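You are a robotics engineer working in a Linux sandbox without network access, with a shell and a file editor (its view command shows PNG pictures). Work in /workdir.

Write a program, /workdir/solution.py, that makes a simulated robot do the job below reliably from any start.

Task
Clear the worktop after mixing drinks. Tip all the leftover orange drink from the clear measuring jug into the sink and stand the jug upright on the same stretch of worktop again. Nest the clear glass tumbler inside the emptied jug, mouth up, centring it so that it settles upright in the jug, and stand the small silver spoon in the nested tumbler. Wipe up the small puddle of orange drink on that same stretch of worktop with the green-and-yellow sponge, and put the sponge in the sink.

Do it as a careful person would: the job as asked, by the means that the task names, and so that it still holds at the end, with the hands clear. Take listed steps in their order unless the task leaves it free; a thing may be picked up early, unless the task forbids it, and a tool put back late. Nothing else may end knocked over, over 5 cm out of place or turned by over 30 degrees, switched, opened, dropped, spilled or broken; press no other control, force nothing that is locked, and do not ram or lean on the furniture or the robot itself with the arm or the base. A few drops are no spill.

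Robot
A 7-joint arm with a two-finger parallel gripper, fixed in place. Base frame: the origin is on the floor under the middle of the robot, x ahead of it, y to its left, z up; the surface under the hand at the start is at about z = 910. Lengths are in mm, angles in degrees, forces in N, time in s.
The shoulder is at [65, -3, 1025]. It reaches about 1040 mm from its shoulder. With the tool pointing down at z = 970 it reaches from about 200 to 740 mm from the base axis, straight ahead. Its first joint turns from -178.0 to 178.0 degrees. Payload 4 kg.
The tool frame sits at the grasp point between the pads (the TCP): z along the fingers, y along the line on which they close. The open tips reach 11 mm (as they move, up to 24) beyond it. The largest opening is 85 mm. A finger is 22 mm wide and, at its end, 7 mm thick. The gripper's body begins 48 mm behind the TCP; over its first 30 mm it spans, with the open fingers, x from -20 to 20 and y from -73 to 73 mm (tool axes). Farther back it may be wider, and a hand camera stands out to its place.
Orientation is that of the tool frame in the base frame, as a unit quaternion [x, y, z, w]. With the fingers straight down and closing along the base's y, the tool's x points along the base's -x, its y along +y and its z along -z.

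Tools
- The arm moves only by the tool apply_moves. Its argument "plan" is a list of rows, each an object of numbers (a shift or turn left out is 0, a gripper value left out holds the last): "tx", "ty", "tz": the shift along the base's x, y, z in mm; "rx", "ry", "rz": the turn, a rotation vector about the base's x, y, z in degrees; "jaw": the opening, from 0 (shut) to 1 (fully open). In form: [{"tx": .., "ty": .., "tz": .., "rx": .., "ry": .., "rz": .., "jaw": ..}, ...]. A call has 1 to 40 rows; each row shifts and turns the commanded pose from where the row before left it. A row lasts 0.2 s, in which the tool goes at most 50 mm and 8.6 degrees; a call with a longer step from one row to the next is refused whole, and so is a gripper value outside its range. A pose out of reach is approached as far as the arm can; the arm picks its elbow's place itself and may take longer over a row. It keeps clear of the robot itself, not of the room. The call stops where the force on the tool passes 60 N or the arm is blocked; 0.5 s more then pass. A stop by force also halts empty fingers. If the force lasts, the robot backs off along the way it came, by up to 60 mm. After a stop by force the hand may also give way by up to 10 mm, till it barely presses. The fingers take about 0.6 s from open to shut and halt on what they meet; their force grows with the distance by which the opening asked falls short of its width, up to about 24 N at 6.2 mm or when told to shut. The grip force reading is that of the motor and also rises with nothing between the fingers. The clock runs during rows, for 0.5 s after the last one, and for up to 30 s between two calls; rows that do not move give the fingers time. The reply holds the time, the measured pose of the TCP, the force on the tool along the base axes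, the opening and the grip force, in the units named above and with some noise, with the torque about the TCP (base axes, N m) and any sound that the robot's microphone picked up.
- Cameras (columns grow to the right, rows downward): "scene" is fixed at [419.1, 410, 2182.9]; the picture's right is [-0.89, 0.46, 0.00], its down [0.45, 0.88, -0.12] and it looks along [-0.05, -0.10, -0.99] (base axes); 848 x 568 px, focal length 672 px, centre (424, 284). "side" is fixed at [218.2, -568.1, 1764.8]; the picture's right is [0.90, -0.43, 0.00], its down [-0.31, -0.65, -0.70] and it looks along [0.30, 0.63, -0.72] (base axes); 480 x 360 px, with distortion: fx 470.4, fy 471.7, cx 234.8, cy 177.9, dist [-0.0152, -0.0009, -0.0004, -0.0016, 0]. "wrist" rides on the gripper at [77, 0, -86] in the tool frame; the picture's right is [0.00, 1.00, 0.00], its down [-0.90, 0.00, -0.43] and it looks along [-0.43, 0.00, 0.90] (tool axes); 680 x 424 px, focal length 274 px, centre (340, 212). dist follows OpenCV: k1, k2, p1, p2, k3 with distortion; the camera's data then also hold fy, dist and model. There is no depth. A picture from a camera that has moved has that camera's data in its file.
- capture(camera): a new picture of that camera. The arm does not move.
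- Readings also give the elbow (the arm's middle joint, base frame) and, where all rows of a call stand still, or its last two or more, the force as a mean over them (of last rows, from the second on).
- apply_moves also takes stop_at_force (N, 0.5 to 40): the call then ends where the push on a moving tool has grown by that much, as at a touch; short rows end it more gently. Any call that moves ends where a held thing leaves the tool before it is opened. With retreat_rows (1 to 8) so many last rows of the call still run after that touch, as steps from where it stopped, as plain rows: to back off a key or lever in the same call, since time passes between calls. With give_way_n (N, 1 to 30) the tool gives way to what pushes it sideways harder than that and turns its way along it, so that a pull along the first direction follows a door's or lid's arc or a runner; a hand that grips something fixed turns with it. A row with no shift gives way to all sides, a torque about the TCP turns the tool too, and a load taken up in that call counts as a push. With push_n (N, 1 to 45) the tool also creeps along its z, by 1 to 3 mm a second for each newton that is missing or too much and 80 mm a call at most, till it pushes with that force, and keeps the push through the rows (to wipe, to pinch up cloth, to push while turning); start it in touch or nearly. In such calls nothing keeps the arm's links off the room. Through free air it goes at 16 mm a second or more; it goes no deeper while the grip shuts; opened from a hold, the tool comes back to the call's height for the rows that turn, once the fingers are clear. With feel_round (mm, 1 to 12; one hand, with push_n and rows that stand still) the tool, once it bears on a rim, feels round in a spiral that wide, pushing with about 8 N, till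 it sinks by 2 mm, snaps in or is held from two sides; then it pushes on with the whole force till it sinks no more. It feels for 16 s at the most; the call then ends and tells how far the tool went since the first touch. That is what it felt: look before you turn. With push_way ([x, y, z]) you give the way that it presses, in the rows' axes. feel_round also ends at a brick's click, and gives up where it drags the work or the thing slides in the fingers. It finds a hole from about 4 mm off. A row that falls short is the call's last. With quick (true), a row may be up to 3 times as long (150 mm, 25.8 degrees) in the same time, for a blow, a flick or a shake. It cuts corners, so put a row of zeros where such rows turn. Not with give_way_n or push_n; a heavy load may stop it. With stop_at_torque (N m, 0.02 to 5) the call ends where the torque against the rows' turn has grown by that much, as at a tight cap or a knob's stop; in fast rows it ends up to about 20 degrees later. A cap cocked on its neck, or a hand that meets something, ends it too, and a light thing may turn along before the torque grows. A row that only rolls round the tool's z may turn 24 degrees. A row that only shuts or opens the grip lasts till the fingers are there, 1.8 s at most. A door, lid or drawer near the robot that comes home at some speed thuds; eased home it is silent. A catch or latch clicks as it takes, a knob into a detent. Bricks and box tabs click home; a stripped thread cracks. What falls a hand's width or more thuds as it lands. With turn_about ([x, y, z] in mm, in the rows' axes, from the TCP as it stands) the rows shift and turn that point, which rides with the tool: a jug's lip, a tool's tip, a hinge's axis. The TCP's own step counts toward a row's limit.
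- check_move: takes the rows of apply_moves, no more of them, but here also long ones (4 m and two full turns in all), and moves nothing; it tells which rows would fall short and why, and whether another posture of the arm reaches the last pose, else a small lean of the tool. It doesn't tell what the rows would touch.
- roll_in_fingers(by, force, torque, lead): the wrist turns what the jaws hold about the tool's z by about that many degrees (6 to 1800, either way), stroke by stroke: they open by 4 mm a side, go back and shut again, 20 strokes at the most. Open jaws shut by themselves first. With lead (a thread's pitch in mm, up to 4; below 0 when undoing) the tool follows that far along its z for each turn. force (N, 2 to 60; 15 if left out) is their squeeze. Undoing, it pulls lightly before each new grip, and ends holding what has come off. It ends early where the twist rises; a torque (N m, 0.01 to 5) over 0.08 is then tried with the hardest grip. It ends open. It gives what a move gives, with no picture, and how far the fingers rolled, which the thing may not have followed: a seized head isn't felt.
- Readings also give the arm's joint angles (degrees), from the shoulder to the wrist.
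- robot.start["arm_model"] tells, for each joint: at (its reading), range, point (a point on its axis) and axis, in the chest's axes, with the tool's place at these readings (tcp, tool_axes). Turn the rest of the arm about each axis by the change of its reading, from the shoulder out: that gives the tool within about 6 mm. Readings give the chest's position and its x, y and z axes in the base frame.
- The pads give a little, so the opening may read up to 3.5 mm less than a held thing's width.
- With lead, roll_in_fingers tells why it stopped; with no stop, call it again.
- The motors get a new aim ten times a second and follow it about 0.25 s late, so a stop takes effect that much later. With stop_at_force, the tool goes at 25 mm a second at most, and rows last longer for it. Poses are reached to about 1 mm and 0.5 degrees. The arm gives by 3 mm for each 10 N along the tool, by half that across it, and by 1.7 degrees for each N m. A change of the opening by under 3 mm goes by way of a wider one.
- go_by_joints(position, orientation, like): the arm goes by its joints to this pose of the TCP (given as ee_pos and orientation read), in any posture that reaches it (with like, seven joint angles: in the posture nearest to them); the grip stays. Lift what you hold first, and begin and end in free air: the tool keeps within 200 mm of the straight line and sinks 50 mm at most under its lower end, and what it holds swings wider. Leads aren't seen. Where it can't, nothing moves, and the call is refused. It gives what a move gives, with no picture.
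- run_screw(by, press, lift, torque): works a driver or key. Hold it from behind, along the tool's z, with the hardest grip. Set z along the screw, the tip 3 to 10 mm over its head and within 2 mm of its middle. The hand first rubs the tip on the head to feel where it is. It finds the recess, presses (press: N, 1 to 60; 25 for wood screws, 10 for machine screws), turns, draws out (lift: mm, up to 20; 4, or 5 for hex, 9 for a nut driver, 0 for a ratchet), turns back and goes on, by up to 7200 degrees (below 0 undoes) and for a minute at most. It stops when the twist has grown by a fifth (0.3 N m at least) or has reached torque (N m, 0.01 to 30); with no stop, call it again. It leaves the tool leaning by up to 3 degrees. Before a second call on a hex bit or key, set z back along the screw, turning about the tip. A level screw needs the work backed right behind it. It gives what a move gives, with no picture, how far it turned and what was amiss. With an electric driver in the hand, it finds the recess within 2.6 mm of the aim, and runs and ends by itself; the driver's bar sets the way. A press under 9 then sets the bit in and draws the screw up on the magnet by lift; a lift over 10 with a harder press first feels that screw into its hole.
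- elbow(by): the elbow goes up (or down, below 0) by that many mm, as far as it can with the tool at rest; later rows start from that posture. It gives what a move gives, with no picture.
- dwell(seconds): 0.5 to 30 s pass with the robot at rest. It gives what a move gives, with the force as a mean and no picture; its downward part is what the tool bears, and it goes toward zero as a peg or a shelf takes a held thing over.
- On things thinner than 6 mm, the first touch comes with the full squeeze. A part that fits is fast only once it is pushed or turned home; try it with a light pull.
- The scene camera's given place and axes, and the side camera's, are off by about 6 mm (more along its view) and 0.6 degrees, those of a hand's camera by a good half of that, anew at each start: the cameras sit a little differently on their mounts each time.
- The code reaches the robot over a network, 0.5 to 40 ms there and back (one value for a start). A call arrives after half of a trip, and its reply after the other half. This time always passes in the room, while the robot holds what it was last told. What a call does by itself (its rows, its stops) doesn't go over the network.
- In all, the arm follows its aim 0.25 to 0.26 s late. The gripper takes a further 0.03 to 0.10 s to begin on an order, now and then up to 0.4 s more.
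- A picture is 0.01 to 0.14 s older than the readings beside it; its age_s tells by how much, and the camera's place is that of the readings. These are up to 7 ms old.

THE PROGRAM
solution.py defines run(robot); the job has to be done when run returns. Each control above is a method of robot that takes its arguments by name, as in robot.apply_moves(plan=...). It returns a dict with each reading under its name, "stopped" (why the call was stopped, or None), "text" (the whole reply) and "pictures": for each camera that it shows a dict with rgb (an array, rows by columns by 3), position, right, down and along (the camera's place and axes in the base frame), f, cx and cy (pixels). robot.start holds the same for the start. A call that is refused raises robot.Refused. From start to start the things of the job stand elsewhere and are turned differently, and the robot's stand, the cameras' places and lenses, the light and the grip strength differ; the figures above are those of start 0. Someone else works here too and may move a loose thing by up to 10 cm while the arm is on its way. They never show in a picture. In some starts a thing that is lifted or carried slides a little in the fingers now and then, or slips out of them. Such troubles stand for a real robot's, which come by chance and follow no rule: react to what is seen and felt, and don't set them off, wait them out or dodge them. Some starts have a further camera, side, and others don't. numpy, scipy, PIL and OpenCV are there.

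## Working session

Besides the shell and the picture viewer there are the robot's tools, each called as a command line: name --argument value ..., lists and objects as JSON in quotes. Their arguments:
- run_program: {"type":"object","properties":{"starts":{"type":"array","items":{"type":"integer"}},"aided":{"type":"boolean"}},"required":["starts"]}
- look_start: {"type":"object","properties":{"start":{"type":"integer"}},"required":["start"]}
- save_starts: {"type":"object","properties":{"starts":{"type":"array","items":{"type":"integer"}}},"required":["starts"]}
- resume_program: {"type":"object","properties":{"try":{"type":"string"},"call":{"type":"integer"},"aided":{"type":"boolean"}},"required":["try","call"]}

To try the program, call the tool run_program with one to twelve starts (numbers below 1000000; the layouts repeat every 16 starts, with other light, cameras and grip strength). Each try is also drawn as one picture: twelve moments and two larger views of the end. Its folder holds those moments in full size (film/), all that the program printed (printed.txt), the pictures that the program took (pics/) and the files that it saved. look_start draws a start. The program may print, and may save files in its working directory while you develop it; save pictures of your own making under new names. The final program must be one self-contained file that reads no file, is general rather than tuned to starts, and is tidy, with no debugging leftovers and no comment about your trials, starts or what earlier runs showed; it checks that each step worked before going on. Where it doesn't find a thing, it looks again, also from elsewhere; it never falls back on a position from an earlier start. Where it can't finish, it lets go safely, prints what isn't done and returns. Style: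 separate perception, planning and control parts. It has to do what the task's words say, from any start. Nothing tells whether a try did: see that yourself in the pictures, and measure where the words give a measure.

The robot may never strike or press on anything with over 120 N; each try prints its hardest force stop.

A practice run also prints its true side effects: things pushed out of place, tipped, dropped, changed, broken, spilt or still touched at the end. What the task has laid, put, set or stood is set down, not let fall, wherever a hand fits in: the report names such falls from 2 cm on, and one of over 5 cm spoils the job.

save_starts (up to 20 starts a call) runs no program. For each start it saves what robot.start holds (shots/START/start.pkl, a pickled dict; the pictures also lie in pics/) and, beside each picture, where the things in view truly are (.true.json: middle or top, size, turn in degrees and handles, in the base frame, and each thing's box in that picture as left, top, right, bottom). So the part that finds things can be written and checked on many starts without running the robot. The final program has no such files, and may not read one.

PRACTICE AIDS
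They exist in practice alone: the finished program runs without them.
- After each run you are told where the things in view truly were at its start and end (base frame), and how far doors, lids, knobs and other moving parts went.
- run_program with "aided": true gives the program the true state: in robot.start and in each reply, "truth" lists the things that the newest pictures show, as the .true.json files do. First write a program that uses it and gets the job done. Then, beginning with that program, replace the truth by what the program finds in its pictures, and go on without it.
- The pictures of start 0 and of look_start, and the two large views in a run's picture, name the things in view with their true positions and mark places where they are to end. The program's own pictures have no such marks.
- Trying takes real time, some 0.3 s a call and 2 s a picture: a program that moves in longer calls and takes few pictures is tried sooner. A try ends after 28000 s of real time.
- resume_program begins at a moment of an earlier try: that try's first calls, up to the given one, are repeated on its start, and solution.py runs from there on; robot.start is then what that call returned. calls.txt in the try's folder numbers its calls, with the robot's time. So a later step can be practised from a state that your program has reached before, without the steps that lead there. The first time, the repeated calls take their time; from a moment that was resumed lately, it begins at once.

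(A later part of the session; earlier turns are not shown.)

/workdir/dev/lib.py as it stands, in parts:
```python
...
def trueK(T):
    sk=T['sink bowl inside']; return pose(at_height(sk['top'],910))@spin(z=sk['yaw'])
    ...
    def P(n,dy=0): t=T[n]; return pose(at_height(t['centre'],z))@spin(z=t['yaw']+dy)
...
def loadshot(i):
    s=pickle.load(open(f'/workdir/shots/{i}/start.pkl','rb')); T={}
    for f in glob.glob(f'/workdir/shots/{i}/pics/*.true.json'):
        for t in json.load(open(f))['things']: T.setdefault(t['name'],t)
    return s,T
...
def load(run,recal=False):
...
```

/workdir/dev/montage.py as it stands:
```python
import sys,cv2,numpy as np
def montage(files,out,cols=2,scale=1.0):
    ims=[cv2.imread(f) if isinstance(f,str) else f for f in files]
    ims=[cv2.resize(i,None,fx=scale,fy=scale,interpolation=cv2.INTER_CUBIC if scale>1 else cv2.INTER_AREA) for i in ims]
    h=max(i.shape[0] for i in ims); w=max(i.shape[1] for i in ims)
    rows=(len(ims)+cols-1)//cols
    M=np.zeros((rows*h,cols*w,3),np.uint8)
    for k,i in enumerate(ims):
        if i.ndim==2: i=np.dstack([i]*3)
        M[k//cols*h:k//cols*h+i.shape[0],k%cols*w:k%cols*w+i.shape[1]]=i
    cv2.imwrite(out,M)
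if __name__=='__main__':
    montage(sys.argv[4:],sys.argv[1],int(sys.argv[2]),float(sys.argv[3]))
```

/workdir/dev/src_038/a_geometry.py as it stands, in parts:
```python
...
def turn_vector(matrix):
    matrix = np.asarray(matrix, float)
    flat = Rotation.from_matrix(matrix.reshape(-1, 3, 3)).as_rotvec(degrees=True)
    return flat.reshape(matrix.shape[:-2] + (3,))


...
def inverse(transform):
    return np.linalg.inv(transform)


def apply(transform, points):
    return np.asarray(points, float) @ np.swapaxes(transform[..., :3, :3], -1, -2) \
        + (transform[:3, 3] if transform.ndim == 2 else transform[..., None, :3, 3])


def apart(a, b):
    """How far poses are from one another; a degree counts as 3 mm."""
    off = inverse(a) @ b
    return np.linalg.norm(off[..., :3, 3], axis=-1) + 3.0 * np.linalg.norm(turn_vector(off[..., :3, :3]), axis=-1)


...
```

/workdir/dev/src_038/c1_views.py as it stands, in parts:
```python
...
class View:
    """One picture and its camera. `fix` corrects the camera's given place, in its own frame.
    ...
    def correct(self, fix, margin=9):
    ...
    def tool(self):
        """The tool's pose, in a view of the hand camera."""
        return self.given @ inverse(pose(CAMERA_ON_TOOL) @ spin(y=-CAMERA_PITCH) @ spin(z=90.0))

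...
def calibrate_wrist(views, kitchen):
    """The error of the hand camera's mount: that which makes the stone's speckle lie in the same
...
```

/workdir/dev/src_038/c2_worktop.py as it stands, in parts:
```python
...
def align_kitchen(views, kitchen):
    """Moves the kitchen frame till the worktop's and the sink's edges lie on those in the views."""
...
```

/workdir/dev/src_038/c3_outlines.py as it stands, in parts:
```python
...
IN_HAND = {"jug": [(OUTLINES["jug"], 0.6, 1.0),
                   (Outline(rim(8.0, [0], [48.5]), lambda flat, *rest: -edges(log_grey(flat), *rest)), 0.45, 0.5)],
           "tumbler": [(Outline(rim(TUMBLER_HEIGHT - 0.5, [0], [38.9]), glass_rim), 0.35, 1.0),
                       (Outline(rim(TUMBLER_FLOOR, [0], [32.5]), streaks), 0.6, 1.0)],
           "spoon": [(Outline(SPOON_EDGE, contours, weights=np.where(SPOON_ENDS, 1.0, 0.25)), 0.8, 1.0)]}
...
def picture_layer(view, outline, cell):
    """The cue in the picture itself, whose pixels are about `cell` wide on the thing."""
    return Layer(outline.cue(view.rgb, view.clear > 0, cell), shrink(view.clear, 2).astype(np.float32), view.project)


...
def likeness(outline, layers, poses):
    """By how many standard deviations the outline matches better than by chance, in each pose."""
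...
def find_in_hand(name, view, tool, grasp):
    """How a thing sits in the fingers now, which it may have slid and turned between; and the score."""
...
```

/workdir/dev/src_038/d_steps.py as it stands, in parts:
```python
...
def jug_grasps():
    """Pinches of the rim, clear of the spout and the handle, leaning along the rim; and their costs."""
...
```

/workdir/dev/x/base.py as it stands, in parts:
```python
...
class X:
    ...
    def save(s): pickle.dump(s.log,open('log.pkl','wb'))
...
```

View /workdir/view/s282.png

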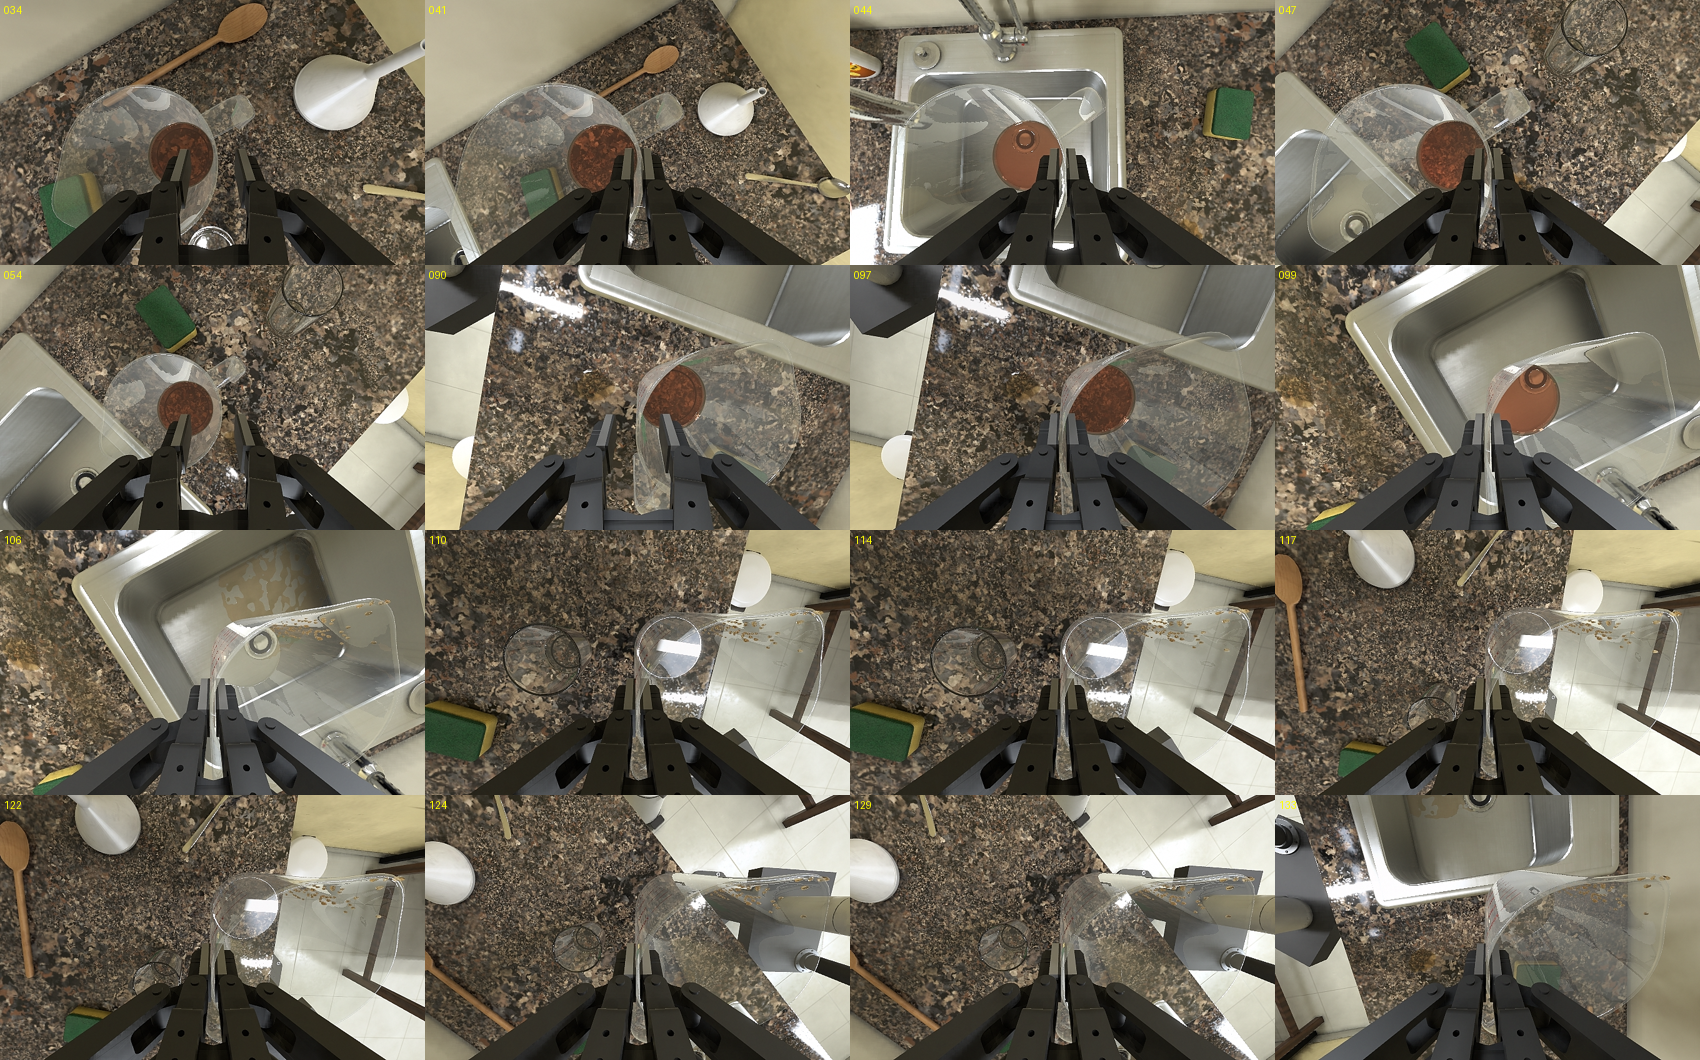

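```bash
cd /workdir/dev && cat lib.py | head -60; cat ../runs/039_start282/pics/110_wrist.json | head -c 900
```

```text
import sys,pickle,glob,time,os,json
sys.path.insert(0,'/workdir/dev')
from montage import montage
def DEBUG(*a): print('   #',*a)
for _f in sorted(glob.glob('/workdir/src/[a-f]*.py')): exec(compile(open(_f).read(),_f,'exec'))
np.set_printoptions(precision=1,suppress=True,linewidth=170)
def things(rep): return {a['name']:a for a in rep.get('truth') or []}
def trueK(T):
    sk=T['sink bowl inside']; return pose(at_height(sk['top'],910))@spin(z=sk['yaw'])
def loadlog(d):
    L=pickle.load(open(glob.glob(f'/workdir/runs/{d}*/log.pkl')[0],'rb')); w=85; V=[]; T={}
    for i,(*_,r) in enumerate(L):
        w=r.get('grip_width',w); T={**T,**things(r)}
        for c,p in r.get('pictures',{}).items():
            if c=='side': continue
            v=View(p,min(w,85) if c=='wrist' else None); v.T=T; v.call=i; v.opening=w; V.append(v)
    return L,V
def u8(x): return np.clip(x,0,255).astype(np.uint8)
def bgr(x): return u8(x)[::-1,:,::-1]
def true_things(T,z=910.):
    K=trueK(T); th=Things(K)
    def P(n,dy=0): t=T[n]; return pose(at_height(t['centre'],z))@spin(z=t['yaw']+dy)
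    th.jug=P('measuring jug',180)@shift(14); th.tumbler=P('tumbler'); th.spoon=P('spoon')
    c=np.array(T['sponge']['corners']); e=[c[1]-c[0],c[2]-c[1]]; e=max(e,key=lambda a:np.hypot(*a[:2]))
    th.sponge=pose(at_height(T['sponge']['centre'],z))@spin(z=bearing(e))
    th.puddle=K@shift(392,-160); th.puddle_radius=30.
    th.bystanders=[(*apply(K,[893,48,0])[:2],r,h) for r,h in((60,25),(38,60),(12,127))]+[(*apply(K,[x,212,0])[:2],14 if x<790 else 28,18) for x in range(580,880,35)]
    return th
def loadshot(i):
    s=pickle.load(open(f'/workdir/shots/{i}/start.pkl','rb')); T={}
    for f in glob.glob(f'/workdir/shots/{i}/pics/*.true.json'):
        for t in json.load(open(f))['things']: T.setdefault(t['name'],t)
    return s,T
class Rec: pass
def load(run,recal=False):
    d=sorted(glob.glob(f'/workdir/runs/*{run}/log.pkl'))[-1]; L=pickle.load(open(d,'rb')); R=Rec(); R.L=L; R.V=[]; R.S=[]; R.name=run; w=85; T={}; tool=None
    for i,(n,k,r) in enumerate(L):
        w=r.get('grip_width',w); T={**T,**things(r)}
        if 'ee_pos' in r: tool=pose(r['ee_pos'],Rotation.from_quat(r['orientation']).as_matrix())
        for c,p in r.get('pictures',{}).items():
            if c=='side': continue
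            v=View(p,min(w,85) if c=='wrist' else None); v.T=T; v.call=i; v.tag=k.get('tag',''); v.tcp=tool; v.k=k; v.pic=p; v.run=run
            (R.V if c=='wrist' else R.S).append(v)
    R.tag=lambda *ts:[v for v in R.V if v.tag in ts]
    R.survey=[v for v in R.V if 'survey' in v.tag and 'worktop' not in v.tag][:7]; R.survey=[v for v in R.survey if v.call<R.survey[0].call+40]; R.scene=next(v for v in R.S if v.call>R.survey[-1].call); c='/tmp/cal_'+d.split('/')[-2]+'.pkl'
    if recal or not os.path.exists(c):
        K=find_kitchen([R.S[0]]); fix=calibrate_wrist(R.survey,K); K=align_kitchen(R.survey,K); sf=calibrate_scene(R.scene,R.survey,K)
        pickle.dump((K,fix,sf),open(c,'wb'))
    R.K,R.fix,R.sfix=pickle.load(open(c,'rb'))
    for v in R.V: v.correct(R.fix)
    for v in R.S: v.correct(R.sfix)
    return R
RUNS=['start%d'%n for n in (16,17,20,22,24,31)]
def show(ims,name,cols=3,scale=1.0): montage([np.ascontiguousarray(u8(i)[...,::-1]) if i.ndim==3 else cv2.cvtColor(u8(i),cv2.COLOR_GRAY2BGR) for i in ims],f'/workdir/view/{name}.png',cols,scale)
def draw(v,pts,im=None,col=(0,255,255)):
    im=np.ascontiguousarray(u8(v.rgb)) if im is None else im
    for p in v.project(pts).reshape(-1,2):
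        if 0<=p[0]<im.shape[1]-1 and 0<=p[1]<im.shape[0]-1: im[int(round(p[1])),int(round(p[0]))]=col
    return im
def truth(v,name):
{"position": [635.4, -19.0, 1185.5], "right": [-0.5659, -0.822, 0.0636], "down": [-0.8039, 0.5672, 0.1788], "along": [-0.1831, 0.05, -0.9818], "f": 274.0, "cx": 340.0, "cy": 212.0, "age_s": 0.121}
```

```bash
cd /workdir/dev && sed -n 60,90p lib.py && cat > r282.py <<'E'
from lib import *
def V(n,w):
    d='/workdir/runs/039_start282/pics/%s'%n; p=json.load(open(d+'.json')); p['rgb']=cv2.imread(d+'.png')[...,::-1]; return View(p,w)
s,T=loadshot(282%16); K=trueK(T)
S=[V('%03d_wrist'%n,85) for n in (8,10,14,17,19,23,25)]; fix=calibrate_wrist(S,K); K=align_kitchen(S,K); print('fix',fix[:3,3],turn_vector(fix[:3,:3]))
def W(n,w): v=V('%03d_wrist'%n,w); v.correct(fix); return v
G,_=jug_grasps()
for seq in ([41,44,47],[97,99,106,110,114,117,122,124,129,133,135,138]):
    v=W(seq[0],6.); sc=[]
    # nominal grasp: the one that leaves the jug upright and matches best
    parts=[(o,[picture_layer(v,o,c)],w) for o,c,w in IN_HAND['jug']]; P=v.tool@inverse(G); sc=sum(w*likeness(o,l,P) for o,l,w in parts)-np.degrees(np.arccos(P[:,2,2].clip(-1,1)))
    grasp=G[np.argmax(sc)]; g0=grasp; print('grasp',np.argmax(sc),apply(inverse(grasp),[-14.3,0,72.5]))
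    for n in seq:
        v=W(n,5.5); f,s=find_in_hand('jug',v,v.tool,grasp); a=apart(inverse(f),inverse(grasp)); d=inverse(f)@g0
        parts=[(o,[picture_layer(v,o,c)],w) for o,c,w in IN_HAND['jug']]; old=sum(w*likeness(o,l,(v.tool@inverse(grasp))[None]) for o,l,w in parts)[0]
        print(n,'score %.1f (old hold %.1f) apart %.1f'%(s,old,a),'centre',apply(inverse(f),[-14.3,0,72.5]),'turn',turn_vector(d[:3,:3]),'base',(v.tool@inverse(f))[:3,3],'TAKEN' if s>7 and a>20 else '')
        if s>7 and a>20: grasp=f
E
python3 r282.py
```

```text
def truth(v,name):
    n={'jug':'measuring jug'}.get(name,name); t=v.T[n]; c=np.array(t['centre'],float)
    if name=='sponge':
        k=np.array(t['corners']); e=max([k[1]-k[0],k[2]-k[1]],key=lambda a:np.hypot(*a[:2])); return pose(at_height(c,910))@spin(z=bearing(e))
    p=pose(at_height(c,910))@spin(z=t.get('yaw',0))
    return p@spin(z=180)@shift(14.6) if name=='jug' else p
def err(p,t,name):
    e=inverse(t)@p; a=bearing(e[:3,0]); a=0 if name=='tumbler' else wrap(2*a)/2 if name=='sponge' else a
    return '(%.1f %.1f %.1f°)'%(e[0,3],e[1,3],a)

def loadpics(run):
    """Views from a run's pics folder (works for unaided runs too); opening is taken as 85 unless given."""
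    d=sorted(glob.glob(f'/workdir/runs/*{run}'))[-1]; out=[]
    for f in sorted(glob.glob(d+'/pics/*.json')):
        if 'side' in f or 'true' in f: continue
        p=json.load(open(f)); p['rgb']=cv2.imread(f[:-4]+'png')[...,::-1]; v=View(p,85 if 'wrist' in f else None); v.file=f.split('/')[-1][:-5]; v.pic=p; out.append(v)
    return out

SURV=RUNS+['start%d'%n for n in (98,99,100,101,102,103,104,106,107,109,110,111)]
fix [-0.1  0.8 -2.1] [-0.2  0.   0.3]
grasp 94 [-21.  -42.9  64.6]
41 score 14.3 (old hold 9.9) apart 12.0 centre [-20.7 -43.7  67.7] turn [1.2 0.6 1.9] base [ 785.2  159.6 1034.5] 
44 score 15.3 (old hold 6.1) apart 18.6 centre [-20.5 -45.2  70.9] turn [1.5 2.  1.7] base [ 342.2  499.3 1031.2] 
47 score 14.3 (old hold 6.8) apart 17.9 centre [-19.9 -42.4  68.5] turn [-0.7  2.5  2.5] base [504.  260.6 953. ] 
grasp 9 [-26.9  60.2  60.4]
97 score 10.7 (old hold 4.6) apart 12.6 centre [-25.   63.   61.9] turn [-1.8  0.9  0.3] base [501.9 267.  954.9] 
99 score 8.0 (old hold 2.5) apart 11.6 centre [-25.6  64.2  62.1] turn [-1.5 -0.8 -0.5] base [339.  503.9 952.8] 
106 score 4.5 (old hold -0.1) apart 16.2 centre [-34.4  56.7  64.3] turn [1.  0.3 2.1] base [349.7 495.  948.8] 
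110 score 5.1 (old hold 0.5) apart 16.4 centre [-17.1  62.6  67.6] turn [ 0.4 -1.9  0.5] base [564.6 -49.9 944.2] 
114 score 5.2 (old hold 1.4) apart 22.9 centre [-15.3  60.2  63.7] turn [-1.8 -5.2  0.7] base [562.6 -49.  951.5] 
117 score 6.0 (old hold 0.6) apart 30.2 centre [-18.5  61.2  74.4] turn [-0.9 -5.5 -0.8] base [ 645.8 -103.9 1023.7] 
122 score 6.3 (old hold 0.7) apart 29.0 centre [-19.1  60.5  73.1] turn [-0.3 -5.6 -1.1] base [ 646.2 -102.2 1026.1] 
124 score 4.7 (old hold -0.9) apart 20.4 centre [-29.1  58.9  75.5] turn [-0.1  1.6  0.4] base [ 517.8   23.3 1022.2] 
129 score 5.0 (old hold -0.9) apart 20.8 centre [-30.3  59.8  76.5] turn [0.  1.  1.1] base [ 518.9   27.6 1018.9] 
133 score 6.7 (old hold -2.1) apart 71.8 centre [-15.4  60.2  76.2] turn [-0.  12.9  2.5] base [ 513.7  377.4 1027. ] 
135 score 9.0 (old hold -1.6) apart 67.2 centre [-16.1  62.1  77.2] turn [-0.4 12.   0.8] base [524.1 365.9 963.8] TAKEN
138 score 7.6 (old hold 4.7) apart 8.3 centre [-14.7  63.4  77.8] turn [-0.9 13.3 -0. ] base [506.3 268.8 950.8] 
```

```bash
cd /workdir && python3 - <<'E'
import glob,re,numpy as np
rows=[]
for f in sorted(glob.glob('runs/*/dev.txt')):
    run=f.split('/')[1]; n=int(run.split('start')[1]); 
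    if int(run[:3])<12 or run.startswith('037'): continue
    first=None; last=None; force=None; inpour=True
    for l in open(f):
        m=re.match(r'\d+ (\S+) \S+ \[.*?\] F \[.*?\] w (\S+) (\S+)',l)
        if m and 'empty_jug' in m[1] and 'close_on' in m[1]: force=float(m[3]); w0=float(m[2]); first=None
        if m and 'let_go' in m[1] and first is not None: break
        m=re.match(r'\s+HELD jug true centre in tool \[(.*?)\] thought \[(.*?)\] tilt (\S+) w (\S+)',l)
        if m:
            t=np.array(m[1].split(),float); 
            if first is None: first=np.array(m[2].split(),float); t0=t
            last=t; w=float(m[4])
    if first is not None: rows.append((np.linalg.norm(last-first),run,n%16,force,first,t0-first,last-first,w0,w))
rows.sort(key=lambda r:-r[0]); np.set_printoptions(precision=0,suppress=True)
print(len(rows),'median',np.median([r[0] for r in rows]))
for r in rows[:14]: print('%.0f'%r[0],*r[1:])
print('layout 10'); [print('%.0f'%r[0],*r[1:]) for r in rows if r[2]==10]
E
```

```text
80 median 1.8973592759432496
43 034_start250 10 30.9 [-24. -41.  63.] [-20.  21.  33.] [-20.  20.  33.] 6.1 3.7
21 017_start53 5 33.2 [-24.  41.  63.] [ 1. -1.  8.] [ 9. -2. 19.] 6.1 4.7
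17 019_start88 8 23.1 [-24. -41.  63.] [-5.  3. 12.] [-3.  0. 16.] 6.2 4.5
14 034_start240 0 25.3 [-36. -41.  56.] [-1.  1.  0.] [ 9.  1. 12.] 5.8 3.7
12 016_start53 5 33.2 [-24.  41.  63.] [ 0. -2.  0.] [9. 0. 9.] 6.3 4.5
11 033_start236 12 41.4 [-29.  53.  60.] [ 1. -1. -1.] [9. 1. 7.] 5.5 5.1
11 028_start115 3 38.1 [14. 49. 62.] [-0. -0.  1.] [ 0. -0. 11.] 3.7 2.9
9 019_start89 9 33.9 [-45. -41.  50.] [-1.  2. -2.] [1. 1. 9.] 6.7 6.3
9 014_start43 11 27.4 [-28. -49.  59.] [-1. -0. -1.] [ 8. -0.  2.] 4.7 3.9
8 034_start243 3 38.4 [-5. 43. 65.] [ 1. -1. -1.] [ 8. -1.  3.] 5.5 5.1
8 018_start83 3 41.9 [14. 49. 62.] [ 0. -1. -1.] [0. 0. 8.] 3.8 3.1
8 019_start86 6 27.7 [-45.  41.  50.] [-1. -2. -1.] [ 2. -1.  7.] 6.9 5.5
8 018_start80 0 22.8 [-36. -41.  56.] [-1.  1. -0.] [4. 1. 6.] 6.2 4.4
5 034_start246 6 21.6 [-45.  41.  50.] [-2. -2. -1.] [-1. -1.  5.] 6.2 5.7
layout 10
43 034_start250 10 30.9 [-24. -41.  63.] [-20.  21.  33.] [-20.  20.  33.] 6.1 3.7
2 019_start90 10 33.4 [-24. -41.  63.] [-1.  1. -1.] [2. 1. 1.] 6.0 5.7
2 014_start42 10 33.9 [-24. -41.  63.] [0. 1. 0.] [ 1.  1. -1.] 5.9 5.9
1 017_start74 10 28.9 [-24. -41.  63.] [1. 1. 0.] [-0.  1.  0.] 5.5 5.6
1 015_start58 10 30.5 [-24. -41.  63.] [-0.  2. -0.] [-0.  1. -0.] 6.0 6.0
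```

```bash
cd /workdir && cmp solution.py runs/039_start283/solution.py && cmp solution.py runs/038_start260/solution.py && echo "same as tested"; sed -n 1,32p solution.py; grep -nEi "open\(|pickle|truth|debug|trial|earlier run|start [0-9]|TODO|imwrite|np\.load" solution.py; grep -n "print(" solution.py; python3 - <<'E'
import ast,re,glob
src=open('solution.py').read(); t=ast.parse(src); names=set()
for n in ast.walk(t):
    if isinstance(n,(ast.FunctionDef,ast.ClassDef)): names.add(n.name)
    if isinstance(n,(ast.Import,ast.ImportFrom)): names|={(a.asname or a.name) for a in n.names}
for n in t.body:
    if isinstance(n,ast.Assign): names|={x.id for x in ast.walk(n.targets[0]) if isinstance(x,ast.Name)}
print('used once only:',[n for n in names if len(re.findall(r'\b%s\b'%n,src))<2])
from PIL import Image, ImageDraw
W=Image.new('RGB',(340*5,212*4)); k=0
for run,which in (('276',1),('274',3)):
    fs=sorted(glob.glob('runs/039_start%s/pics/*.png'%run)); sc=[i for i,f in enumerate(fs) if 'scene' in f][2:]; i=sc[which]
    for f in fs[i-12:i-2]:
        im=Image.open(f).convert('RGB').resize((340,212)); ImageDraw.Draw(im).text((4,4),run+' '+f.split('/')[-1],fill=(255,255,0)); W.paste(im,((k%5)*340,(k//5)*212)); k+=1
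W.save('view/slips.png')
E
```

```text
same as tested
"""Clear the worktop: empty the jug, nest the tumbler, stand the spoon in it, wipe the puddle.

Parts: shapes and geometry, perception, planning, control, and the job itself.
Lengths are in mm, angles in degrees, forces in N.
"""
import itertools
from contextlib import contextmanager, suppress
from copy import copy
from dataclasses import dataclass, field, replace

import cv2
import numpy as np
from scipy import ndimage, optimize
from scipy.spatial.transform import Rotation

# =============================================================================================
# Shapes and geometry
# =============================================================================================

UP = np.array([0.0, 0.0, 1.0])


def unit(v):
    return v / np.linalg.norm(v, axis=-1, keepdims=True)


def wrap(angle):
    return (np.asarray(angle) + 180.0) % 360.0 - 180.0


def heading(angle):
    """The level unit vector at this angle from the x axis."""
2061:                print(f"Trouble: {trouble}")
2087:    print("Not done: " + "; ".join(undone) + "." if undone else "The job is done.")
used once only: []
```

View /workdir/view/slips.png

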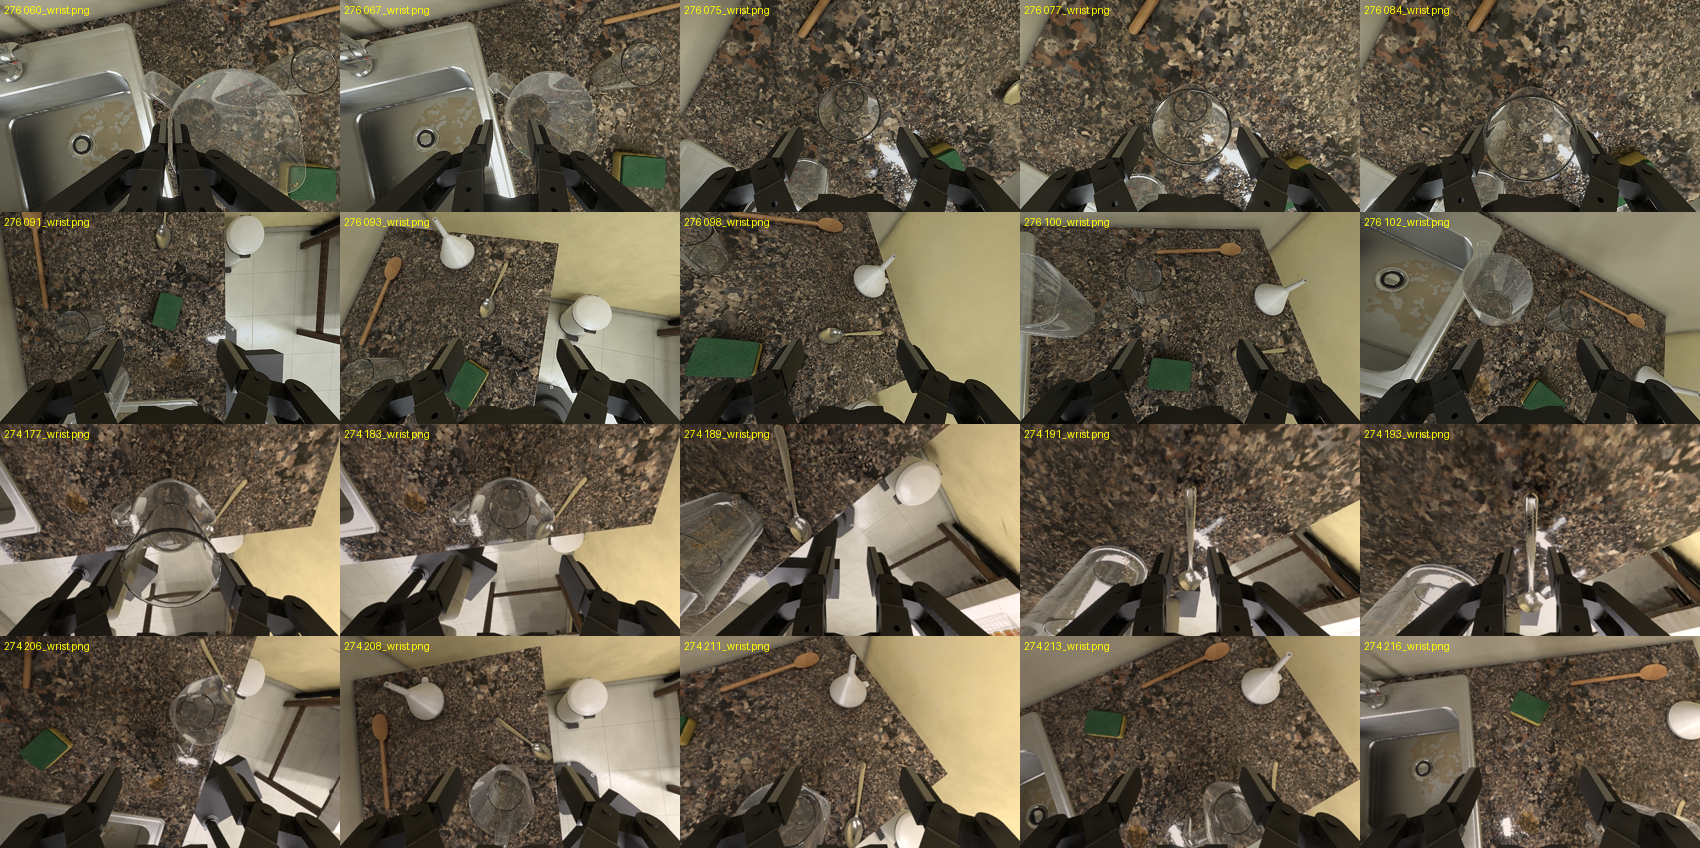

